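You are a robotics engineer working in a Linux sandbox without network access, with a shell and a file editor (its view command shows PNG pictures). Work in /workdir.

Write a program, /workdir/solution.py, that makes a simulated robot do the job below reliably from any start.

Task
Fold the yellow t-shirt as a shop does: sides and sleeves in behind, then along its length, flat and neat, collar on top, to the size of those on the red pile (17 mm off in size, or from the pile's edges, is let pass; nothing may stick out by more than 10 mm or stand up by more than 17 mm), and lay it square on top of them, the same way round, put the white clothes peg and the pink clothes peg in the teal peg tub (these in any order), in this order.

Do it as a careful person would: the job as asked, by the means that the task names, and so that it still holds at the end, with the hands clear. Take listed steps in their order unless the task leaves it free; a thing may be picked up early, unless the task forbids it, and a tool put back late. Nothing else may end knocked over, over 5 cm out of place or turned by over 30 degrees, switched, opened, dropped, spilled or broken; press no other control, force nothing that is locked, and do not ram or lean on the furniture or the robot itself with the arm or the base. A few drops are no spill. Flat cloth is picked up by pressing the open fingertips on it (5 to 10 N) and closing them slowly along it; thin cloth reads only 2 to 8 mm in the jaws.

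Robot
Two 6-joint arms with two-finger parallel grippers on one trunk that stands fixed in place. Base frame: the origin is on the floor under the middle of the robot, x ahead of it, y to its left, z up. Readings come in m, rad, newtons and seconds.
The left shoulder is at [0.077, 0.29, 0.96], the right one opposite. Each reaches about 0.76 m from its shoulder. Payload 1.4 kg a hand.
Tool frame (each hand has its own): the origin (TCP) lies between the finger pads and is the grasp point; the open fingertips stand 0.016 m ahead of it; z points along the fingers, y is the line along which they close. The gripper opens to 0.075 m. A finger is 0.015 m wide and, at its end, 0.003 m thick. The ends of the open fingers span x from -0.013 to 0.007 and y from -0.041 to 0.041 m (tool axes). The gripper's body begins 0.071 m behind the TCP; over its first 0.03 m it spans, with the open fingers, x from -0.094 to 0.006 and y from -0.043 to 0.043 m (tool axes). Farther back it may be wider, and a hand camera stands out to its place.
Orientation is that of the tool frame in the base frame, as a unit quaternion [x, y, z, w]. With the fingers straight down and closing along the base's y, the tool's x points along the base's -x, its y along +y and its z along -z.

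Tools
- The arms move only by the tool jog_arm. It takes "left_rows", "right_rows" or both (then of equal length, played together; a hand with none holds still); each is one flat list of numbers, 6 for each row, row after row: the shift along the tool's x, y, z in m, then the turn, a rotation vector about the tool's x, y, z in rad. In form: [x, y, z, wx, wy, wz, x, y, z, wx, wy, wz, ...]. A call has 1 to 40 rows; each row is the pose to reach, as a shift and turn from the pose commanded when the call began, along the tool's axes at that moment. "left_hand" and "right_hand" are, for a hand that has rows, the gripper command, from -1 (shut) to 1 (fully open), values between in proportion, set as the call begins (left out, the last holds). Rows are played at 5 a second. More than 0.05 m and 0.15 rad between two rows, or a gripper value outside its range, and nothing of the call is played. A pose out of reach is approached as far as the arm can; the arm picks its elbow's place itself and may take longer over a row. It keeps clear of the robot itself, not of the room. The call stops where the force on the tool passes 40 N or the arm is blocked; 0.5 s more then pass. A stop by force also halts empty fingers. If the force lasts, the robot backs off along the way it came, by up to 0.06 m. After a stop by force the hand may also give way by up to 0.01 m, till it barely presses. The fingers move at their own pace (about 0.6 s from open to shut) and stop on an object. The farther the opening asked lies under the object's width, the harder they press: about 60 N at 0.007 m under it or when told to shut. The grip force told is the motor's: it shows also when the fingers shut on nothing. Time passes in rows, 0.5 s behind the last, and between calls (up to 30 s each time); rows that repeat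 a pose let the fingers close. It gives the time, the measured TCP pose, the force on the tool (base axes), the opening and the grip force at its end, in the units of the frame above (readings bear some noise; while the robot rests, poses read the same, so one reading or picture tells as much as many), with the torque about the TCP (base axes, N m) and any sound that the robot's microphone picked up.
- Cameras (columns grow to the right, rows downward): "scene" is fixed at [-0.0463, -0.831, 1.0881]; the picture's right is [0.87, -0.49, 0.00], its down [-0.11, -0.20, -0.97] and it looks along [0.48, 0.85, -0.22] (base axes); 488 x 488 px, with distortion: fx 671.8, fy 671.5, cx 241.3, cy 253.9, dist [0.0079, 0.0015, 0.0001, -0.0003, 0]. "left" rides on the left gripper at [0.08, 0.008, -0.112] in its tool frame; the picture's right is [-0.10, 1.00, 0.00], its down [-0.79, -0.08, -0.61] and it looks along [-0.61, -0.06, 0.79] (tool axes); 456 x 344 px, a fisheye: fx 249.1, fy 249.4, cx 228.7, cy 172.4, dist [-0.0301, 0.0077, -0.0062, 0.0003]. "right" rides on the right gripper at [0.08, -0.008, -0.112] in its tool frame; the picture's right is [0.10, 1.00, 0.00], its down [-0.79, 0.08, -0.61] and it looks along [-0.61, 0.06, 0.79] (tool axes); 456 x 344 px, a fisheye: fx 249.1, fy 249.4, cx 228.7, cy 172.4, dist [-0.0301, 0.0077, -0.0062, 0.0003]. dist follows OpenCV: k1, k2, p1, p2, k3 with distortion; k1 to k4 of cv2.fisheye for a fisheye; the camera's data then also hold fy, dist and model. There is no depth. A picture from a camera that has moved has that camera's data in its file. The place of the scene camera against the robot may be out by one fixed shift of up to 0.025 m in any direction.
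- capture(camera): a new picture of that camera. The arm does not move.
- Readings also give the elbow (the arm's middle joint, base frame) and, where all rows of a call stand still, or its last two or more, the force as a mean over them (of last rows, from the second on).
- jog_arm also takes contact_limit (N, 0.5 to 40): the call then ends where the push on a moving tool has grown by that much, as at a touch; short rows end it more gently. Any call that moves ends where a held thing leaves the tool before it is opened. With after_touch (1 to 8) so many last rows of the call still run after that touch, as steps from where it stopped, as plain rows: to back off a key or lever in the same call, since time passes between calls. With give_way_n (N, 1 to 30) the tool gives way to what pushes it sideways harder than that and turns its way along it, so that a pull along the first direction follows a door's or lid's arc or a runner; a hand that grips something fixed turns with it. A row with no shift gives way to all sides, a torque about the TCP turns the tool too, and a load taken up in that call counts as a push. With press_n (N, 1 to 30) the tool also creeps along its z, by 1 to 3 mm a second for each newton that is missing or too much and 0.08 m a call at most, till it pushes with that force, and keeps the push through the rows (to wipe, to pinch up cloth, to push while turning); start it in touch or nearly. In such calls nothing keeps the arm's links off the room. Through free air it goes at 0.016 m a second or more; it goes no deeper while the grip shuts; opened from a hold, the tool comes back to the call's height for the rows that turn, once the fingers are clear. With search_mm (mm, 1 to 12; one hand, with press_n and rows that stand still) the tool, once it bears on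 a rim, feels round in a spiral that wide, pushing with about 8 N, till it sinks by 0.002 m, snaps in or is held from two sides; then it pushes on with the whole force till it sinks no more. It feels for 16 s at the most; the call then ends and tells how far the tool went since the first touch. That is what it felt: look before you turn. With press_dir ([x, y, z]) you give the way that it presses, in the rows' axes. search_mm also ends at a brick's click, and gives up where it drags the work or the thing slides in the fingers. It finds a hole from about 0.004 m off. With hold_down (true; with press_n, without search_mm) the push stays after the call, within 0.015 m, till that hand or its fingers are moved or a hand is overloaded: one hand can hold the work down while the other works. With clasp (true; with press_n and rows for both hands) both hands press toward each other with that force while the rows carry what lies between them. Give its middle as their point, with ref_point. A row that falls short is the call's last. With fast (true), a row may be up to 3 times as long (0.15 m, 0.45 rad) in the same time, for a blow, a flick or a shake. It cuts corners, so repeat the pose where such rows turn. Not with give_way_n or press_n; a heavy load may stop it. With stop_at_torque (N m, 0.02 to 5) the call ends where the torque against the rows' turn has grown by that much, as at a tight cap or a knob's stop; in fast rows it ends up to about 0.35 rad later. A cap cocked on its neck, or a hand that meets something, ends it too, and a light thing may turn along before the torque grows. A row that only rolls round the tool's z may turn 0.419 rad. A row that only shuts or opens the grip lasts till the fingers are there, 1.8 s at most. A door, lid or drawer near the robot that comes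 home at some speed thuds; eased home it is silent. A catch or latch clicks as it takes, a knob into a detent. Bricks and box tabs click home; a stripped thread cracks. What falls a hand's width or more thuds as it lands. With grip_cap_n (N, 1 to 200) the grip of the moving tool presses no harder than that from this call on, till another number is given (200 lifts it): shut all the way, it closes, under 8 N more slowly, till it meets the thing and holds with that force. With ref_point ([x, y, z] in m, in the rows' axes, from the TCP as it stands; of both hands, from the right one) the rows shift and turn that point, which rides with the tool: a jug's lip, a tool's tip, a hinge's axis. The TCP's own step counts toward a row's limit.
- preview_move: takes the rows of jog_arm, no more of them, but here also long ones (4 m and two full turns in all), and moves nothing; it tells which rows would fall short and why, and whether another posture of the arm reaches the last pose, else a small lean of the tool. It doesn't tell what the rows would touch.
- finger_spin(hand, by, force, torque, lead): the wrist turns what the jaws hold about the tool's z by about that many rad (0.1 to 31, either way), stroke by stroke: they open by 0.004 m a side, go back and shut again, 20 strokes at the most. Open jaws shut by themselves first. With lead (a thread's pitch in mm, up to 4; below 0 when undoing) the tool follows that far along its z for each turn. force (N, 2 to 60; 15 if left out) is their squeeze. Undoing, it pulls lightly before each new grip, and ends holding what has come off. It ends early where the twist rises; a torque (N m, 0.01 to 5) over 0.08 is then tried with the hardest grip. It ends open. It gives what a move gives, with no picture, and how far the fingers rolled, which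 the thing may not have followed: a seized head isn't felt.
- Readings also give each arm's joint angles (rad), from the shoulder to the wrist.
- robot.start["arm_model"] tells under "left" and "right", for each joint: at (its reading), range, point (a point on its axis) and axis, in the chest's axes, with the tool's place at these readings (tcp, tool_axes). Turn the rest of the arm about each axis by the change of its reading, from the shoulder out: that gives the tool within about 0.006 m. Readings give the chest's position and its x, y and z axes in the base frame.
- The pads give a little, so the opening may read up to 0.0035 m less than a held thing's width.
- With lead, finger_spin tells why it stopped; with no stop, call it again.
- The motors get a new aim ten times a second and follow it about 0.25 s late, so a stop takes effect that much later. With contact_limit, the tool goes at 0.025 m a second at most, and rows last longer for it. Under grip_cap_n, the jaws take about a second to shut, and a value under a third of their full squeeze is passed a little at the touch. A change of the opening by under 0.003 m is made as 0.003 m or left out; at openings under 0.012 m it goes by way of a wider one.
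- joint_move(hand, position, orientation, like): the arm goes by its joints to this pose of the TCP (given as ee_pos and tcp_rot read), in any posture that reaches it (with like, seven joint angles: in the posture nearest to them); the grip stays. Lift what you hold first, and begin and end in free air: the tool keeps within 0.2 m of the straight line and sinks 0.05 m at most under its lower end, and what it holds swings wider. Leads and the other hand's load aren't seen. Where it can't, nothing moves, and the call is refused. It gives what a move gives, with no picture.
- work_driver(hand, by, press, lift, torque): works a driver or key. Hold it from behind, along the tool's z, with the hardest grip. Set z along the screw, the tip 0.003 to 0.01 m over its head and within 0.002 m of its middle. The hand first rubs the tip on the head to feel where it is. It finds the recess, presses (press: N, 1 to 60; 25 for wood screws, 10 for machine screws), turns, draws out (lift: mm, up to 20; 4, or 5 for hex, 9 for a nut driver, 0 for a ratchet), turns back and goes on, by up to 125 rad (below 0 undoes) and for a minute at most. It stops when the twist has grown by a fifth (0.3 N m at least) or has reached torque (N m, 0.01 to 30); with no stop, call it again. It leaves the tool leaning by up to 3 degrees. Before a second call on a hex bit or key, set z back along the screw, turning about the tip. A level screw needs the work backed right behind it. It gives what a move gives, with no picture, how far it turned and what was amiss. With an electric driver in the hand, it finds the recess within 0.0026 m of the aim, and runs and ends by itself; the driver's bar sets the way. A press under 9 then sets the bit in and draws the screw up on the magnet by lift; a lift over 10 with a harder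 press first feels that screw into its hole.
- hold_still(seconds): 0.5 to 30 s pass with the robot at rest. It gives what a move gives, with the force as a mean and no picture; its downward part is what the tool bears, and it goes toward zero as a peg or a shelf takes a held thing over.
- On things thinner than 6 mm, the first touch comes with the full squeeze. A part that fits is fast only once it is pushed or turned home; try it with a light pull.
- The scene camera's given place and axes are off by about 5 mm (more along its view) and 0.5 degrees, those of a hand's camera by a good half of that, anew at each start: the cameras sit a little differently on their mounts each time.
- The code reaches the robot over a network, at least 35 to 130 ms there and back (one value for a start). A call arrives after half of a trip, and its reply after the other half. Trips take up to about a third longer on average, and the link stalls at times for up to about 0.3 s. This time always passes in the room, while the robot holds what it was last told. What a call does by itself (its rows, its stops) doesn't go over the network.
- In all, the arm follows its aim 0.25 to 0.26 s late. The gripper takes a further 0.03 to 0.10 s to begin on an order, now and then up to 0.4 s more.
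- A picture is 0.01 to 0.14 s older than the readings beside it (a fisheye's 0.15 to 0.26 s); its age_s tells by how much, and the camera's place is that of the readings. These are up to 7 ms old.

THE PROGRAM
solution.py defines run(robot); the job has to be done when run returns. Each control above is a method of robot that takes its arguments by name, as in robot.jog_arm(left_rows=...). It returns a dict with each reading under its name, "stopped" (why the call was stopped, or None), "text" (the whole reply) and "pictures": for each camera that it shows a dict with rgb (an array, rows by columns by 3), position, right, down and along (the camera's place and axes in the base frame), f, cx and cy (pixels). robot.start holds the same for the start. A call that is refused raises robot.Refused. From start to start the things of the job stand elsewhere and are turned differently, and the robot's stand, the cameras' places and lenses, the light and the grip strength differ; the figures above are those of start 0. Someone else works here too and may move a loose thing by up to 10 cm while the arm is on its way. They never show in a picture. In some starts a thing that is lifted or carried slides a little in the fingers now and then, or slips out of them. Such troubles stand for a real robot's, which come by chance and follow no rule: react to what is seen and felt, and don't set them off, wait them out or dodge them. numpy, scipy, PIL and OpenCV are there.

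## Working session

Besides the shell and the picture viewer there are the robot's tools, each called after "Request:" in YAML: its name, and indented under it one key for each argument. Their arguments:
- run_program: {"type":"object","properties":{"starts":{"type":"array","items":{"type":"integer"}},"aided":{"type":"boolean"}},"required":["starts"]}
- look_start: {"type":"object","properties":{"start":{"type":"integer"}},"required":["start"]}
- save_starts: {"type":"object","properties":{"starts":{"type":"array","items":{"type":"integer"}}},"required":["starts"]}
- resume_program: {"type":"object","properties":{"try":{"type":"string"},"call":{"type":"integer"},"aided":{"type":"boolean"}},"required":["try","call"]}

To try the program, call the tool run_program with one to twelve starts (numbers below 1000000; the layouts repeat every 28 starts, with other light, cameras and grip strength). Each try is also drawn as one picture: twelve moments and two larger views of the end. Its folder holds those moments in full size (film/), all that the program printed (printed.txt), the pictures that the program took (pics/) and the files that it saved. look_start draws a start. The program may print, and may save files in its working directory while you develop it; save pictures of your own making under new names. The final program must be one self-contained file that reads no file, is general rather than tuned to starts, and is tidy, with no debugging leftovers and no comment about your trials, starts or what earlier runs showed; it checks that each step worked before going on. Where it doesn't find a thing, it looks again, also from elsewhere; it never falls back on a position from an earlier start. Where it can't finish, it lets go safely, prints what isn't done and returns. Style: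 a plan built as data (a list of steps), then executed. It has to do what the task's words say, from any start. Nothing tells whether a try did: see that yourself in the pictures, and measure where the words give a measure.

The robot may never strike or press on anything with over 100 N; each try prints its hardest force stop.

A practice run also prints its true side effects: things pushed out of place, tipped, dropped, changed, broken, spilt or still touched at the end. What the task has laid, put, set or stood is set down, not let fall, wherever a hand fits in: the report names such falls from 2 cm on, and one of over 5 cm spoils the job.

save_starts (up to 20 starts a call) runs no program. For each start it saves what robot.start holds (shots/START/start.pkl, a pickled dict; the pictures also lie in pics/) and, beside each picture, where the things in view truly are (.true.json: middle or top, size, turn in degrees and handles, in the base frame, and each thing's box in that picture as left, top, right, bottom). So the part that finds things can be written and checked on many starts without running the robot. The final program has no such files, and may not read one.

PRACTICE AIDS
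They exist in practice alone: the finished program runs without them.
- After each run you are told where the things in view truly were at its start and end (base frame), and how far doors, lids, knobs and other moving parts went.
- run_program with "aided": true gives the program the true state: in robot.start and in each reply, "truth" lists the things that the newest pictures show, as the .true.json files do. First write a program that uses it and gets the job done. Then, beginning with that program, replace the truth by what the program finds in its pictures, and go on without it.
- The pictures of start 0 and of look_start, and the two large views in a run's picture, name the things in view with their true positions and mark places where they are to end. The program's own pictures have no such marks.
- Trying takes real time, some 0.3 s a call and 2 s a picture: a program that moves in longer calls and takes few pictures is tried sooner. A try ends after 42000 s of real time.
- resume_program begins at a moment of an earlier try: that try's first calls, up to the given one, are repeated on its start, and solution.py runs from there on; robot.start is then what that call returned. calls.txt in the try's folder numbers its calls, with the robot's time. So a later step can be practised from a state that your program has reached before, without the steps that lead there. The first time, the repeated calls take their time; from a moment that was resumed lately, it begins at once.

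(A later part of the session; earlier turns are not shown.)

View /workdir/pics/tmp.png

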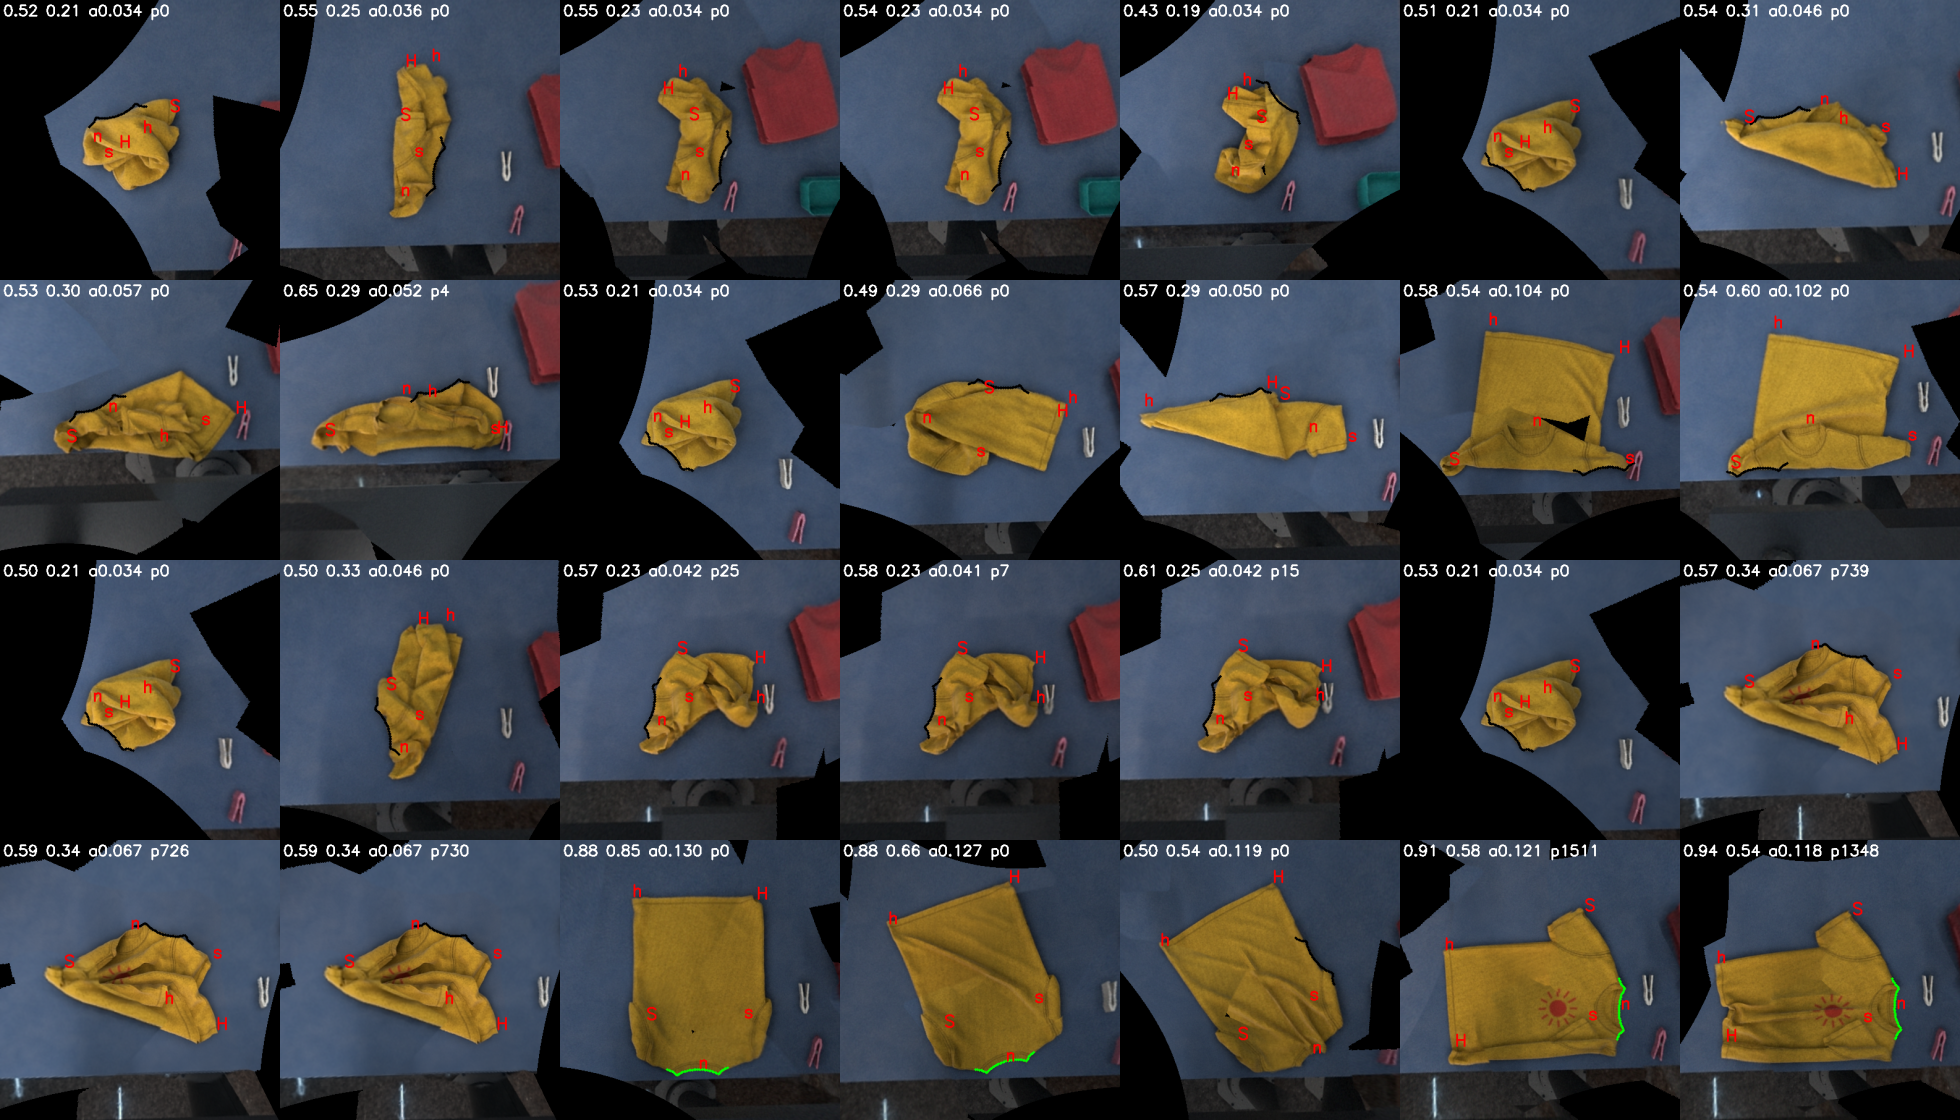

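```bash
cd /workdir && wc -l src/* dev/*.py && cat src/a_geometry.py src/b_camera.py
```

```text
   219 src/a_geometry.py
   138 src/b_camera.py
   174 src/c_motion.py
   188 src/d_survey.py
   166 src/e_planner.py
   123 src/f_shapes.py
   107 src/g_scene.py
    80 src/h_hands.py
    75 src/k_pegs.py
    80 dev/ba.py
    30 dev/ba2.py
    28 dev/cam.py
    68 dev/feat.py
    23 dev/hooks.py
    27 dev/kin.py
     9 dev/lay.py
    33 dev/off.py
    26 dev/oldhands.py
     7 dev/sheet.py
    19 dev/spyon.py
    15 dev/stiff.py
    13 dev/summ.py
    21 dev/x1.py
    16 dev/x10.py
    21 dev/x11.py
    14 dev/x12.py
    22 dev/x13.py
    10 dev/x14.py
     9 dev/x15.py
    15 dev/x16.py
    14 dev/x17.py
    14 dev/x18.py
    20 dev/x2.py
    12 dev/x3.py
     9 dev/x4.py
    21 dev/x5.py
     7 dev/x6.py
    12 dev/x7.py
    14 dev/x8.py
    13 dev/x9.py
    89 dev/xlib.py
  2001 total
"""Spreads, folds and stacks a t-shirt, then puts two clothes pegs into their tub."""

import copy
import itertools

import cv2
import numpy as np
from scipy import ndimage
from scipy.linalg import solveh_banded
from scipy.spatial import cKDTree
from scipy.spatial.transform import Rotation

cv2.setNumThreads(1)


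class Trouble(Exception):
    """A step could not be done."""


# ---------------------------------------------------------------- geometry

TABLE = 0.74
UP = np.array([0.0, 0.0, 1.0])


def rot_x(a):
    c, s = np.cos(a), np.sin(a)
    return np.array([[1, 0, 0], [0, c, -s], [0, s, c]])


def rot_y(a):
    c, s = np.cos(a), np.sin(a)
    return np.array([[c, 0, s], [0, 1, 0], [-s, 0, c]])


def rot_z(a):
    c, s = np.cos(a), np.sin(a)
    return np.array([[c, -s, 0], [s, c, 0], [0, 0, 1]])


def rot_of(vector):
    return cv2.Rodrigues(np.asarray(vector, float))[0]


def turn_of(matrix):
    return Rotation.from_matrix(matrix).as_rotvec()


def norm(v):
    return np.linalg.norm(v, axis=-1)


def unit(v):
    v = np.asarray(v, float)
    return v / (norm(v)[..., None] + 1e-12)


def heading(angle):
    return np.array([np.cos(angle), np.sin(angle)])


def angle_of(v):
    return np.arctan2(v[1], v[0])


def left_of(v):
    return np.array([-v[1], v[0]])


def wrap(angle, period=2 * np.pi):
    return (angle + period / 2) % period - period / 2


def above(xy, height):
    return np.array([xy[0], xy[1], TABLE + height])


def disc(centre, radius):
    """Places spread evenly over a disc."""
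    index = np.arange(80) + 0.5
    return centre + (heading(2.4 * index) * radius * np.sqrt(index / 80)).T


def on_plane(xy, height):
    xy = np.asarray(xy, float)
    return np.concatenate([xy, np.full(xy.shape[:-1] + (1,), TABLE + height)], -1)


# ---------------------------------------------------------------- kinematics
# Poses are those of the point between the fingertips.

BASES = {"left": np.array([0.06, 0.3, 0.96]), "right": np.array([0.06, -0.3, 0.96])}
SHOULDER, UPPER_ARM, FOREARM, FOREARM_BEND, WRIST = 0.02, 0.264, 0.2522, -0.2401, 0.074
TIP_AHEAD = 0.016
TIP = np.array([0.044, 0.0, 0.1663 + TIP_AHEAD])
JOINT_LOW = np.array([-2.4, -1.0, 0.45, -1.49, -1.45, -2.0])
JOINT_HIGH = np.array([2.4, 2.0, 2.95, 1.49, 1.45, 2.0])
JOINT_LAG = np.array([0.004, 0.011, 0.010, 0.008, 0.008, 0.007])
JOINT_STIFFNESS = np.array([80.0, 80.0, 80.0, 10.0, 10.0, 10.0])
LINK_MASSES = np.array([1.2, 0.9, 0.45, 0.35, 0.7])
JAW_OPEN = 0.075


def skeleton(base, q):
    """Points on the six joint axes, the axes, and the tool's orientation."""
    swing = rot_z(q[0])
    pitch = q[1] + q[2] + q[3]
    points = [base, base + SHOULDER * swing[:, 0]]
    for length, a in ((UPPER_ARM, q[1]), (FOREARM, q[1] + q[2] + FOREARM_BEND), (WRIST, pitch), (0, 0)):
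        points.append(points[-1] + length * (np.sin(a) * swing[:, 0] + np.cos(a) * UP))
    wrist = swing @ rot_y(pitch)
    tool = wrist @ rot_x(q[4]) @ rot_z(q[5])
    return np.array(points), np.array([UP, *[swing[:, 1]] * 3, wrist[:, 0], tool[:, 2]]), tool


def forward(base, q):
    points, _, tool = skeleton(base, q)
    return points[5] + tool @ TIP, tool


def inverse(base, p, tool):
    """Joint angles for a pose; the elbow is straight where it is out of reach."""
    wrist = p - tool @ TIP - base
    swing = np.arctan2(wrist[1], wrist[0])
    m = rot_z(-swing) @ tool
    pitch = np.arctan2(m[0, 2], m[2, 2]) % (2 * np.pi)
    x = np.hypot(wrist[0], wrist[1]) - SHOULDER - WRIST * np.sin(pitch)
    z = wrist[2] - WRIST * np.cos(pitch)
    elbow = np.arccos(np.clip((x * x + z * z - UPPER_ARM**2 - FOREARM**2) / (2 * UPPER_ARM * FOREARM), -1, 1))
    lift = np.arctan2(x, z) - np.arctan2(FOREARM * np.sin(elbow), UPPER_ARM + FOREARM * np.cos(elbow))
    elbow -= FOREARM_BEND
    return np.array([swing, lift, elbow, pitch - lift - elbow,
                     np.arcsin(np.clip(-m[1, 2], -1, 1)), np.arctan2(m[1, 0], m[1, 1])])


def gravity_load(points, axes, tool):
    centres = np.array([(points[1] + points[2]) / 2, (points[2] + points[3]) / 2, points[4] + 0.03 * axes[4],
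                        points[4], points[4] + 0.08 * tool[:, 2]])
    load = np.zeros(6)
    for j in range(1, 5):
        lever = LINK_MASSES[j - 1:] @ (centres[j - 1:] - points[j])
        load[j] = 9.81 * (lever[0] * axes[j][1] - lever[1] * axes[j][0])
    return load


def tool_frame(facing, lean=0.0, roll=0.0):
    """Fingers down, leaning by `lean` toward the direction `facing`; unrolled, they close across it."""
    return rot_z(facing) @ rot_y(np.pi - lean) @ rot_z(roll)


class Arm:
    """One arm: its calibration, and where it has been told to go."""

    # joint offsets, camera shift, camera turn, sag, backlash, base shift
    ERROR_SPREAD = np.r_[[0.02] * 3, [0.05] * 3, [0.004] * 3, [0.006] * 3, [0.002] * 4, [0.002] * 6, [0.004] * 3]

    def __init__(self, side, start):
        self.side = side
        self.sign = 1 if side == "left" else -1
        self.base = BASES[side]
        self.error = np.zeros(len(self.ERROR_SPREAD))
        self.way = np.zeros(6)
        self.jaw = JAW_OPEN
        self.in_step = False
        self.update(start)
        self.aim = self.read.copy()
        self.command = self.read.copy()
        picture = start["pictures"][side]
        p, tool = forward(self.base, self.read)
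        self.lens = Lens(picture)
        self.mount = tool.T @ (np.array(picture["position"]) - p), tool.T @ camera_axes(picture)

    def update(self, reply):
        j = reply[self.side + "_joint angles"]
        s = -self.sign
        self.read = np.array([s * j[0], j[1], j[3], j[4], s * (j[5] - np.pi / 2), s * j[6]])
        self.width = reply[self.side + "_grip_width"]

    def joint_error(self, q):
        sag = np.r_[0, self.error[12:16], 0]
        return self.error[:6] + sag * gravity_load(*skeleton(self.base, q))

    def pose_at(self, q, way=0.0):
        """The true pose that goes with the readings q."""
        return forward(self.base + self.error[22:25], q + self.joint_error(q) + self.error[16:22] * way)

    def pose(self):
        return self.pose_at(self.read, self.way)

    def aimed_pose(self):
        return self.pose_at(self.aim)

    def joints_for(self, p, tool):
        q = inverse(self.base + self.error[22:25], p, tool)
        return q - self.joint_error(q)

    def camera_at(self, q, way=0.0):
        p, tool = self.pose_at(q, way)
        return p + tool @ (self.mount[0] + self.error[6:9]), tool @ rot_of(self.error[9:12]) @ self.mount[1]

    def bearing(self, p):
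        return angle_of((np.asarray(p)[..., :2] - self.base[:2]).T)

    def distance(self, p):
        return norm(np.asarray(p)[..., :2] - self.base[:2])

    def spare_reach(self, places, height):
        """Roughly how much farther the fingertips could go."""
        return 0.77 - np.hypot(self.distance(places) - SHOULDER, (TABLE + height - self.base[2]) * 1.1)

    def spare_pinch(self, places, closing, twist):
        """The same with both fingertips on the table, closing within `twist` of a direction."""
        askew = abs(wrap(closing - self.bearing(places) - np.pi / 2, np.pi))
        return 0.52 + 0.13 * np.cos(np.maximum(askew - twist, 0)) - self.distance(places)

    def rest_joints(self):
        return np.array([0.65 * self.sign, -0.3, 1.5, 1.4, 0.0, 0.0])


# ---------------------------------------------------------------- pictures

HAND_OUTLINE_SHUT = np.array([(230, 122), (268, 175), (302, 228), (308, 248), (356, 244), (370, 300), (325, 344),
                              (140, 344), (118, 295), (126, 240), (160, 236), (195, 170)])
HAND_OUTLINE_OPEN = np.array([(165, 130), (184, 145), (186, 258), (228, 258), (232, 234), (285, 230), (281, 130),
                              (298, 120), (330, 160), (375, 200), (408, 245), (365, 305), (325, 344), (150, 344),
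                              (105, 295), (68, 245)])


def camera_axes(picture):
    u, _, v = np.linalg.svd(np.array([picture["right"], picture["down"], picture["along"]], float).T)
    return u @ v


def clear_pixels(side, shut):
    """The part of a hand camera's picture that its own gripper does not cover."""
    mask = np.zeros((344, 456), np.uint8)
    cv2.circle(mask, (228, 172), 250, 1, -1)
    cv2.rectangle(mask, (0, 0), (455, 343), 0, 5)
    cv2.fillPoly(mask, [HAND_OUTLINE_SHUT if shut else HAND_OUTLINE_OPEN], 0)
    return (mask if side == "left" else mask[:, ::-1]) > 0


class Lens:
    """A fisheye lens."""

    def __init__(self, picture):
        self.focal = np.array([picture["f"], picture["fy"]], float)
        self.centre = np.array([picture["cx"], picture["cy"]], float)
        self.k = np.array(picture["dist"], float)

    def stretch(self, angle):
        t, k = angle * angle, self.k
        return 1 + t * (k[0] + t * (k[1] + t * (k[2] + t * k[3])))

    def pixels(self, local):
        r = np.hypot(local[..., 0], local[..., 1]) + 1e-12
        angle = np.minimum(np.arctan2(r, local[..., 2]), 1.4)
        return local[..., :2] * (angle * self.stretch(angle) / r)[..., None] * self.focal + self.centre

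    def rays(self, pixels):
        xy = (np.asarray(pixels, float) - self.centre) / self.focal
        angle = r = norm(xy) + 1e-12
        for _ in range(5):
            angle = r / self.stretch(angle)
        return np.concatenate([xy * (np.sin(angle) / r)[..., None], np.cos(angle)[..., None]], -1)


class Colours:
    """Masks of the things' colours in a white-balanced image."""

    def __init__(self, image):
        self.smooth = cv2.GaussianBlur(image, (0, 0), 0.7) + 4
        red = np.log(self.smooth[..., 0] / self.smooth[..., 1])
        blue = np.log(self.smooth[..., 2] / self.smooth[..., 1])
        light = self.smooth.mean(2)
        self.table = (blue - red > 0.3) & (blue > 0.12) & (red < -0.08) & (red > -0.42) & (light > 30)
        level = np.median(light[self.table]) if self.table.any() else 110
        self.shirt = (blue < -0.4) & (red > 0.02) & (red < 0.12 - 0.26 * blue)
        self.things = {"white peg": (light > 1.3 * level) & (abs(red) < 0.13) & (abs(blue) < 0.15),
                       "pink peg": (red > 0.12) & (blue > 0.08),
                       "tub": red < -0.55,
                       "pile": (red > 0.27) & (blue > -0.04)}


class View:
    """A hand camera's picture, placed by the arm's present calibration."""

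    def __init__(self, arm, rgb):
        self.arm, self.rgb, self.lens = arm, rgb, arm.lens
        self.q, self.way, self.shut = arm.read.copy(), arm.way.copy(), arm.width < 0.03
        self.nudge = np.zeros(6)
        self.place()

    def place(self):
        position, axes = self.arm.camera_at(self.q, self.way)
        self.position, self.axes = position + self.nudge[:3], rot_of(self.nudge[3:]) @ axes

    def clear(self):
        return clear_pixels(self.arm.side, self.shut)

    def image(self):
        """The picture, white-balanced on the grey body of the gripper."""
        grey = self.rgb[305:, 180:280].reshape(-1, 3).mean(0) + 4
        return (self.rgb * np.clip(grey[1] / grey, 0.87, 1.15)).astype(np.float32)

    def pixels(self, points):
        return self.lens.pixels((points - self.position) @ self.axes)

    def ground(self, pixels, height=0.0):
        rays = self.lens.rays(pixels) @ self.axes.T
        reach = (TABLE + height - self.position[2]) / np.minimum(rays[..., 2], -1e-3)
        return self.position[:2] + rays[..., :2] * reach[..., None]


class Grid:
    """A square raster on the table, seen from above: x runs up its rows and y to the left."""

    def __init__(self, centre, half, cell):
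        self.centre, self.cell, self.size = np.asarray(centre, float)[:2], cell, 2 * int(half / cell) + 1

    def places(self, pixels):
        return self.centre - (np.asarray(pixels, float)[..., ::-1] - self.size // 2) * self.cell

    def pixels(self, places):
        return ((self.centre - np.asarray(places)[..., :2]) / self.cell + self.size // 2)[..., ::-1]

    def all_places(self):
        return self.places(np.stack(np.meshgrid(np.arange(self.size), np.arange(self.size)), -1))

    def sample(self, raster, places):
        at = np.clip(np.round(self.pixels(places)).astype(int), 0, self.size - 1)
        return raster[at[..., 1], at[..., 0]]


def rectify(view, grid, height):
    """A view laid out on the grid, and how good it is at each place."""
    points = on_plane(grid.all_places(), height)
    at = view.pixels(points).astype(np.float32)
    inside = np.minimum(cv2.distanceTransform(view.clear().astype(np.uint8), cv2.DIST_L2, 3) / 10, 1)
    offset = view.position - points
    quality = cv2.remap(inside, at, None, cv2.INTER_LINEAR) * offset[..., 2]**2 / norm(offset)**3
    return cv2.remap(view.image(), at, None, cv2.INTER_CUBIC).clip(0), quality


def top_view(views, grid, height):
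    """The views merged on the grid with their exposures matched, and where any of them sees."""
    merged, weights = np.zeros((grid.size, grid.size, 3)), np.zeros((grid.size, grid.size))
    for view in views:
        image, quality = rectify(view, grid, height)
        shared = (quality > 0.3) & (weights > 0.3**10)
        if shared.sum() > 200:
            image *= np.median(merged[shared].sum(1) / (image[shared].sum(1) + 1))
        weights += quality**10
        merged += (image - merged) * (quality**10 / (weights + 1e-40))[..., None]
    return merged.astype(np.float32), weights > 1e-20
```

```bash
cd /workdir && cat src/c_motion.py src/e_planner.py
```

```text
# ---------------------------------------------------------------- motion

class Rig:
    """Moves both arms in the base frame, making up for their calibration and friction."""

    def __init__(self, robot):
        self.robot = robot
        self.left, self.right = Arm("left", robot.start), Arm("right", robot.start)
        self.arms = [self.left, self.right]
        self.outlooks = {arm: self.make_outlooks(arm) for arm in self.arms}

    def other(self, arm):
        return self.right if arm is self.left else self.left

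    def note(self, reply):
        for arm in self.arms:
            arm.update(reply)

    def get_in_step(self, arm, q):
        """An absolute move, after which the commanded pose is known."""
        p, tool = forward(arm.base, q)
        reply = self.robot.joint_move(hand=arm.side, position=(p - TIP_AHEAD * tool[:, 2]).tolist(),
                                      orientation=Rotation.from_matrix(tool).as_quat().tolist())
        arm.way = np.sign(q - arm.read)
        self.note(reply)
        arm.aim, arm.command, arm.in_step = q.copy(), q.copy(), True

    def recover(self, arm):
        """After a call that broke off: up into free air and back in step."""
        p, tool = forward(arm.base, arm.read)
        away = 0.04 * UP * (p[2] < TABLE + 0.12) + 0.02 * unit(forward(arm.base, arm.rest_joints())[0] - p)
        self.note(self.robot.jog_arm(**{arm.side + "_rows": [float(x) for share in (0.7, 1.4)
                                                             for x in (*(share * tool.T @ away), 0, 0, 0)]}))
        for q in (np.clip(arm.read, JOINT_LOW + 0.05, JOINT_HIGH - 0.05), arm.rest_joints()):
            try:
                return self.get_in_step(arm, q)
            except self.robot.Refused:
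                continue
        raise Trouble(f"the {arm.side} arm is stuck")

    @staticmethod
    def commands(arm, track, pushes):
        """Joint commands that lead the track by the friction and press down with the given forces."""
        way, last, out = arm.way, arm.aim, []
        for q, push in zip(track, pushes):
            way = np.clip(way + (q - last) / 0.004, -1, 1)
            points, axes, tool = skeleton(arm.base, q)
            torque = np.cross(axes, points[5] + tool @ TIP - points) @ (-push * UP)
            out.append(q + JOINT_LAG * way + torque / JOINT_STIFFNESS)
            last = q
        return np.clip(out, JOINT_LOW - [0, 0, 0.08, 0.03, 0.03, 0.04], JOINT_HIGH + 0.035), way

    def play(self, tracks, jaws=None, push=0.0, settle=0):
        """Plays joint tracks of equal length; False if the robot broke them off."""
        count = len(next(iter(tracks.values())))
        plans, ways = {}, {}
        for arm, track in tracks.items():
            commands, ways[arm] = self.commands(arm, track, np.broadcast_to(push, count))
            plans[arm] = [arm.command, *commands, *[commands[-1]] * settle]
        longest, i = 0.0, 1
        while i < len(plans[arm]):
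            size = max(self.row_size(a, plan[i - 1], plan[i]) for a, plan in plans.items())
            if size > 2.9:
                for plan in plans.values():
                    plan.insert(i, (plan[i - 1] + plan[i]) / 2)
            else:
                longest, i = max(longest, size), i + 1
        for first in range(1, i, 40):
            call = {"fast": True} if longest > 0.98 else {}
            for arm, plan in plans.items():
                call[arm.side + "_rows"] = self.rows(arm, plan[first - 1], plan[first:first + 40])
                if jaws and arm in jaws:
                    arm.jaw = jaws[arm]
                    call[arm.side + "_hand"] = float(np.clip(2 * arm.jaw / JAW_OPEN - 1, -1, 1))
            reply = self.robot.jog_arm(**call)
            self.note(reply)
            if reply["stopped"] or "out of reach" in reply["text"]:
                for arm in plans:
                    arm.aim, arm.command, arm.in_step = arm.read.copy(), arm.read.copy(), False
                return False
        for arm, plan in plans.items():
            arm.aim, arm.command, arm.way = np.array(tracks[arm][-1]), plan[-1], ways[arm]
        return True

    @staticmethod
    def rows(arm, origin, commands):
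        p0, tool0 = forward(arm.base, origin)
        rows = []
        for q in commands:
            p, tool = forward(arm.base, q)
            rows += [*(tool0.T @ (p - p0 - TIP_AHEAD * (tool[:, 2] - tool0[:, 2]))), *turn_of(tool0.T @ tool)]
        return [float(x) for x in rows]

    def row_size(self, arm, q0, q1):
        row = self.rows(arm, q0, [q1])
        return max(norm(row[:3]) / 0.05, norm(row[3:]) / 0.15)

    def swing(self, goals, jaws=None, settle=0, floor=0.1):
        """Moves by the joints through free air, keeping the fingertips `floor` above the table on the way."""
        count = int(max(np.ceil(abs((q - arm.aim) * [1, 1, 1, 0.7, 0.7, 0.6]).max() / 0.2) for arm, q in goals.items()))
        count = max(count, 1)
        tracks = {}
        for arm, goal in goals.items():
            tracks[arm] = [arm.aim + (goal - arm.aim) * i / count for i in range(1, count + 1)]
            for q in tracks[arm][:-1]:
                while forward(arm.base, q)[0][2] < TABLE + floor and q[1] > -0.9:
                    q[1] -= 0.03
        if not self.play(tracks, jaws, settle=settle):
            for arm in goals:
                self.recover(arm)

    def grip(self, jaws, rows=3, push=0.0):
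        return self.play({arm: [arm.aim] * rows for arm in jaws}, jaws, push)

    def rest(self, *arms):
        goals = {arm: arm.rest_joints() for arm in arms if abs(arm.rest_joints() - arm.aim).max() > 0.02}
        if goals:
            self.swing(goals)

    def snap(self, arm):
        return View(arm, np.array(self.robot.capture(camera=arm.side)["pictures"][arm.side]["rgb"]))

    def view_from(self, arm, q):
        self.swing({arm: q}, {arm: 0.0}, settle=2)
        if arm.width > 0.004:
            self.grip({arm: 0.0}, 2)
        return self.snap(arm)

    @staticmethod
    def make_outlooks(arm):
        """Postures well above the table to look from, with the camera's place and axes in each."""
        postures = np.random.default_rng(1).uniform([-1.2, -0.5, 0.5, 0.3, -0.8, -1.8], [1.2, 1.3, 2.0, 1.48, 0.8, 1.8],
                                                    (7000, 6))
        kept = []
        for q in postures:
            p, tool = forward(arm.base, q)
            if p[2] > TABLE + 0.17 and 0.22 < p[0] < 0.7 and tool[2, 2] < -0.5 and -0.1 < p[1] * arm.sign < 0.48:
                kept.append((q, p + tool @ arm.mount[0], tool @ arm.mount[1]))
        return [np.array(column) for column in zip(*kept)]

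    def outlook_quality(self, arm, points):
        """For each outlook and point, how sharply and how squarely the point is seen."""
        _, places, axes = self.outlooks[arm]
        offsets = points - places[:, None]
        at = np.clip(arm.lens.pixels(offsets @ axes), 0, [455, 343]).astype(int)
        clear = ndimage.binary_erosion(clear_pixels(arm.side, True), iterations=6)
        return clear[at[..., 1], at[..., 0]] * abs(offsets[..., 2])**3 / norm(offsets)**4

    def look_at(self, arm, places, count):
        """`count` views that together show these places on the table best."""
        self.rest(self.other(arm))
        quality = self.outlook_quality(arm, on_plane(places, 0.0))
        chosen = []
        for _ in range(3 * count):
            chosen = chosen[1:] if len(chosen) == count else chosen
            had = quality[chosen].max(0) if chosen else 0.0
            chosen.append(np.log(np.maximum(quality, had) + 0.05).sum(1).argmax())
        postures = sorted(self.outlooks[arm][0][chosen], key=lambda q: abs(q - arm.aim).max())
        return [self.view_from(arm, np.clip(q - arm.joint_error(q), JOINT_LOW, JOINT_HIGH)) for q in postures]

    def look_round(self, arm, places, count):
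        """Views of these places from `count` different sides, taken as they are asked for."""
        self.rest(self.other(arm))
        postures, cameras, _ = self.outlooks[arm]
        merit = np.log(self.outlook_quality(arm, on_plane(places, 0.02)) + 0.05).sum(1)
        for _ in range(count):
            best = merit.argmax()
            merit[norm(cameras - cameras[best]) < 0.09] = -np.inf
            yield self.view_from(arm, np.clip(postures[best] - arm.joint_error(postures[best]), JOINT_LOW, JOINT_HIGH))

    def by_distance(self, place):
        return sorted(self.arms, key=lambda arm: arm.distance(place))


# ---------------------------------------------------------------- planning the arms' postures

BALLS = np.array([0.02, 0.03, 0.03, 0.05, 0.038, 0.027, 0.016, 0.048, 0.046, 0.06, 0.048, 0.045, 0.05])
TRANSIT_ROWS, HOVER_HEIGHTS = 6, (0.085, 0.05, 0.025, 0.01)
PINCH_ROW = TRANSIT_ROWS + len(HOVER_HEIGHTS)


def bodies(base, q):
    """For many postures at once: the fingertips, the tool's y and z axes, and the centres of the arm's BALLS."""
    swing, lift, bend, tilt, yaw, roll = np.moveaxis(q[..., None], -2, 0)
    out = np.concatenate([np.cos(swing), np.sin(swing), 0 * swing], -1)
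    side = out[..., [1, 0, 2]] * [-1, 1, 0]

    def ray(angle):
        return np.sin(angle) * out + np.cos(angle) * UP

    elbow = base + SHOULDER * out + UPPER_ARM * ray(lift)
    knuckle = elbow + FOREARM * ray(lift + bend + FOREARM_BEND)
    back, ahead, under = -ray(lift + bend), ray(lift + bend + tilt), ray(lift + bend + tilt + np.pi / 2)
    wrist = knuckle + WRIST * ahead
    across, z = np.cos(yaw) * side + np.sin(yaw) * ahead, np.cos(yaw) * ahead - np.sin(yaw) * side
    x, y = np.cos(roll) * under + np.sin(roll) * across, np.cos(roll) * across - np.sin(roll) * under
    tip = wrist + TIP[0] * x + TIP[2] * z
    roots = tip - 0.03 * x - 0.07 * z
    return tip, y, z, np.stack([
        tip - 0.008 * x - 0.035 * z, roots + 0.033 * y, roots - 0.033 * y, wrist + 0.082 * z, wrist + 0.04 * z,
        tip + 0.08 * x - 0.13 * z, tip + 0.035 * x - 0.13 * z, wrist, wrist - 0.045 * under, knuckle,
        knuckle + 0.08 * back, knuckle + 0.16 * back, knuckle + 0.24 * back], -2)


class Block:
    """An upright box that the arms keep clear of."""

    def __init__(self, centre, turn, half, top):
        self.centre, self.turn, self.half, self.top = np.asarray(centre, float), turn, np.asarray(half, float), top

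    def beyond(self, places):
        return abs((np.asarray(places)[..., :2] - self.centre) @ rot_z(self.turn)[:2, :2]) - self.half

    def gap(self, places):
        """Signed distance of places (x, y) or points (x, y, z)."""
        over = self.beyond(places)
        if np.shape(places)[-1] == 3:
            over = np.concatenate([over, places[..., 2:] - self.top], -1)
        return norm(np.maximum(over, 0)) + np.minimum(over.max(-1), 0)


TRUNK = [Block((0.0, 0.0), 0.0, (0.158, 0.445), 0.897), Block((0.0, 0.0), 0.0, (0.03, 0.03), 2.0)]


class Way:
    """Where a hand's fingertips are to be row by row, the direction in which they close, and their lean that way.

    `twist` and `tilt` say by what angle the closing and the pointing may comfortably be off.
    """

    def __init__(self, places, closing=0.0, twist=9.0, lean=0.0, tilt=0.8):
        self.places = np.array(places, float)
        self.closing, self.twist, self.lean, self.tilt = (np.broadcast_to(v, len(self.places)).astype(float)
                                                          for v in (closing, twist, lean, tilt))
        self.pointing = np.c_[(heading(self.closing) * np.sin(self.lean)).T, -np.cos(self.lean)]

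    def with_approach(self):
        first = np.r_[np.zeros(PINCH_ROW, int), :len(self.places)]
        way = Way(*(v[first] for v in (self.places, self.closing, self.twist, self.lean, self.tilt)))
        way.places[:PINCH_ROW, 2] += np.r_[[0.15] * TRANSIT_ROWS, HOVER_HEIGHTS]
        way.twist[:TRANSIT_ROWS] = way.tilt[:TRANSIT_ROWS] = 9.0
        return way


class Course:
    """Joint tracks along the hands' ways that keep within the joints' ranges and clear of everything.

    With `pinch`, they begin with an approach that sets both fingertips level on each way's first place.
    """

    def __init__(self, ways, blocks, pinch):
        self.arms, self.blocks, self.pinch = list(ways), blocks, pinch
        self.ways = [way.with_approach() if pinch else way for way in ways.values()]
        self.length = len(self.ways[0].places)
        rows = np.arange(self.length)[:, None]
        self.bound = (rows >= TRANSIT_ROWS) | (not pinch)
        self.touch = (rows == PINCH_ROW) & pinch
        self.start = np.concatenate([arm.aim + arm.joint_error(arm.aim) for arm in self.arms])
        guesses = itertools.product(*(self.guesses(arm, way) for arm, way in zip(self.arms, self.ways)))
        rough = min((self.improve(np.hstack(guess), 7) for guess in guesses), key=lambda result: result[0])
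        self.cost, q = self.improve(rough[1], 25)
        self.fault = abs(self.strains(q)[0]).max()
        self.sound = self.fault < 4
        self.tracks = {arm: np.array([row - arm.joint_error(row) for row in q[:, 6 * i:6 * i + 6]])
                       for i, arm in enumerate(self.arms)}

    def part(self, rows):
        return {arm: track[rows] for arm, track in self.tracks.items()}

    def guesses(self, arm, way):
        bearings = np.unwrap([arm.bearing(p) for p in way.places])
        rolls = np.unwrap(bearings + np.pi / 2 - way.closing, period=np.pi) * (way.twist.min() < 3)
        wanted = (rolls.max() + rolls.min()) / 2 if self.pinch else rolls[0] - arm.aim[5]
        rolls -= np.pi * np.round(wanted / np.pi)
        other = rolls - np.pi * np.sign(rolls.mean() + 1e-9)
        leans = np.clip((arm.distance(way.places) - 0.42) * 3, 0, 1.3) + 3 * np.maximum(way.places[:, 2] - 0.95, 0)
        for option in [rolls] + [other] * bool(self.pinch and abs(other).max() < 2.4):
            q = np.array([inverse(arm.base, p, tool_frame(bearing, min(lean, 1.7), roll))
                          for p, bearing, lean, roll in zip(way.places, bearings, leans, np.clip(option, -1.9, 1.9))])
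            if self.pinch:
                q[:TRANSIT_ROWS] = np.linspace(arm.aim, q[0], TRANSIT_ROWS + 1)[1:]
            yield np.clip(q, JOINT_LOW + 0.1, JOINT_HIGH)

    def strains(self, q):
        """What must hold and what is only wished for, each scaled so that 1 is slight."""
        musts, wishes, balls = [], [], []
        for i, (arm, way) in enumerate(zip(self.arms, self.ways)):
            joints = q[..., 6 * i:6 * i + 6]
            read = joints - arm.error[:6]
            tip, y, z, centres = bodies(arm.base + arm.error[22:25], joints)
            balls.append(np.stack([centres, bodies(arm.base, read)[3]]))
            hand = balls[-1][..., 1:10, :]
            gaps = [block.gap(hand[0]) for block in self.blocks] + [block.gap(hand[1]) for block in TRUNK]
            gaps = np.min(gaps + [hand[0][..., 2] - TABLE, norm(hand[1] - arm.base) - 0.07], 0) - BALLS[1:10]
            musts += [(tip - way.places) * self.bound / 0.001, np.maximum(0.012 - gaps, 0) / 0.002,
                      np.maximum(TABLE + 0.1 - tip[..., 2:], 0) * ~self.bound / 0.005,
                      (read - np.clip(read, JOINT_LOW, JOINT_HIGH)) / 0.005, y[..., 2:] * self.touch / 0.015,
                      np.maximum(z[..., 2:] + 0.76, 0) * self.touch / 0.01,
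                      np.maximum(0.85 - read[..., 2:3], 0) * self.touch / 0.06]
            astray = y[..., 0] * np.sin(way.closing) - y[..., 1] * np.cos(way.closing)
            wishes += [np.stack([astray, 0.7 * (y * way.pointing).sum(-1)], -1) / way.twist[:, None],
                       (z - way.pointing) / way.tilt[:, None], np.maximum(1.2 - read[..., 2:3], 0) / 0.35]
        if len(balls) == 2:
            gaps = norm(balls[0][..., None, :] - balls[1][..., None, :, :]) - BALLS - BALLS[:, None]
            musts.append(np.maximum(0.016 - gaps.min((0, -1)), 0) / 0.003)
        return np.concatenate(musts, -1), np.concatenate(wishes, -1)

    def improve(self, q, rounds):
        """Damped Gauss-Newton on the strains and on the tracks' roughness."""
        count, width = q.shape
        stiffness, damping = 0.2**-2, 30.0

        def cost_of(track):
            steps = np.diff(track, axis=0, prepend=self.start[None])
            return sum((part**2).sum() for part in self.strains(track)) + stiffness * (steps**2).sum()

        cost = cost_of(q)
        for _ in range(rounds):
            strain = np.concatenate(self.strains(q + 1e-5 * np.eye(width + 1, width, -1)[:, None]), -1)
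            change = ((strain[1:] - strain[0]) * 1e5).transpose(1, 0, 2)
            steps = np.diff(q, axis=0, prepend=self.start[None], append=q[-1:])
            slope = (change @ strain[0][..., None])[..., 0] - stiffness * np.diff(steps, axis=0)
            squares, bands = change @ change.transpose(0, 2, 1), np.zeros((width + 1, count, width))
            for k in range(width):
                bands[k, :, :width - k] = np.diagonal(squares, k, 1, 2)
            bands[width] = -stiffness
            diagonal = bands[0] + stiffness * np.r_[[2] * (count - 1), 1][:, None]
            for _ in range(6):
                bands[0] = diagonal + damping
                trial = q - solveh_banded(bands.reshape(width + 1, -1), slope.ravel(), lower=True).reshape(q.shape)
                gain = cost - cost_of(trial)
                damping *= 0.4 if gain > 0 else 8
                if gain > 0:
                    q, cost = trial, cost - gain
                    break
            if gain < 0.02:
                break
        return cost, q
```

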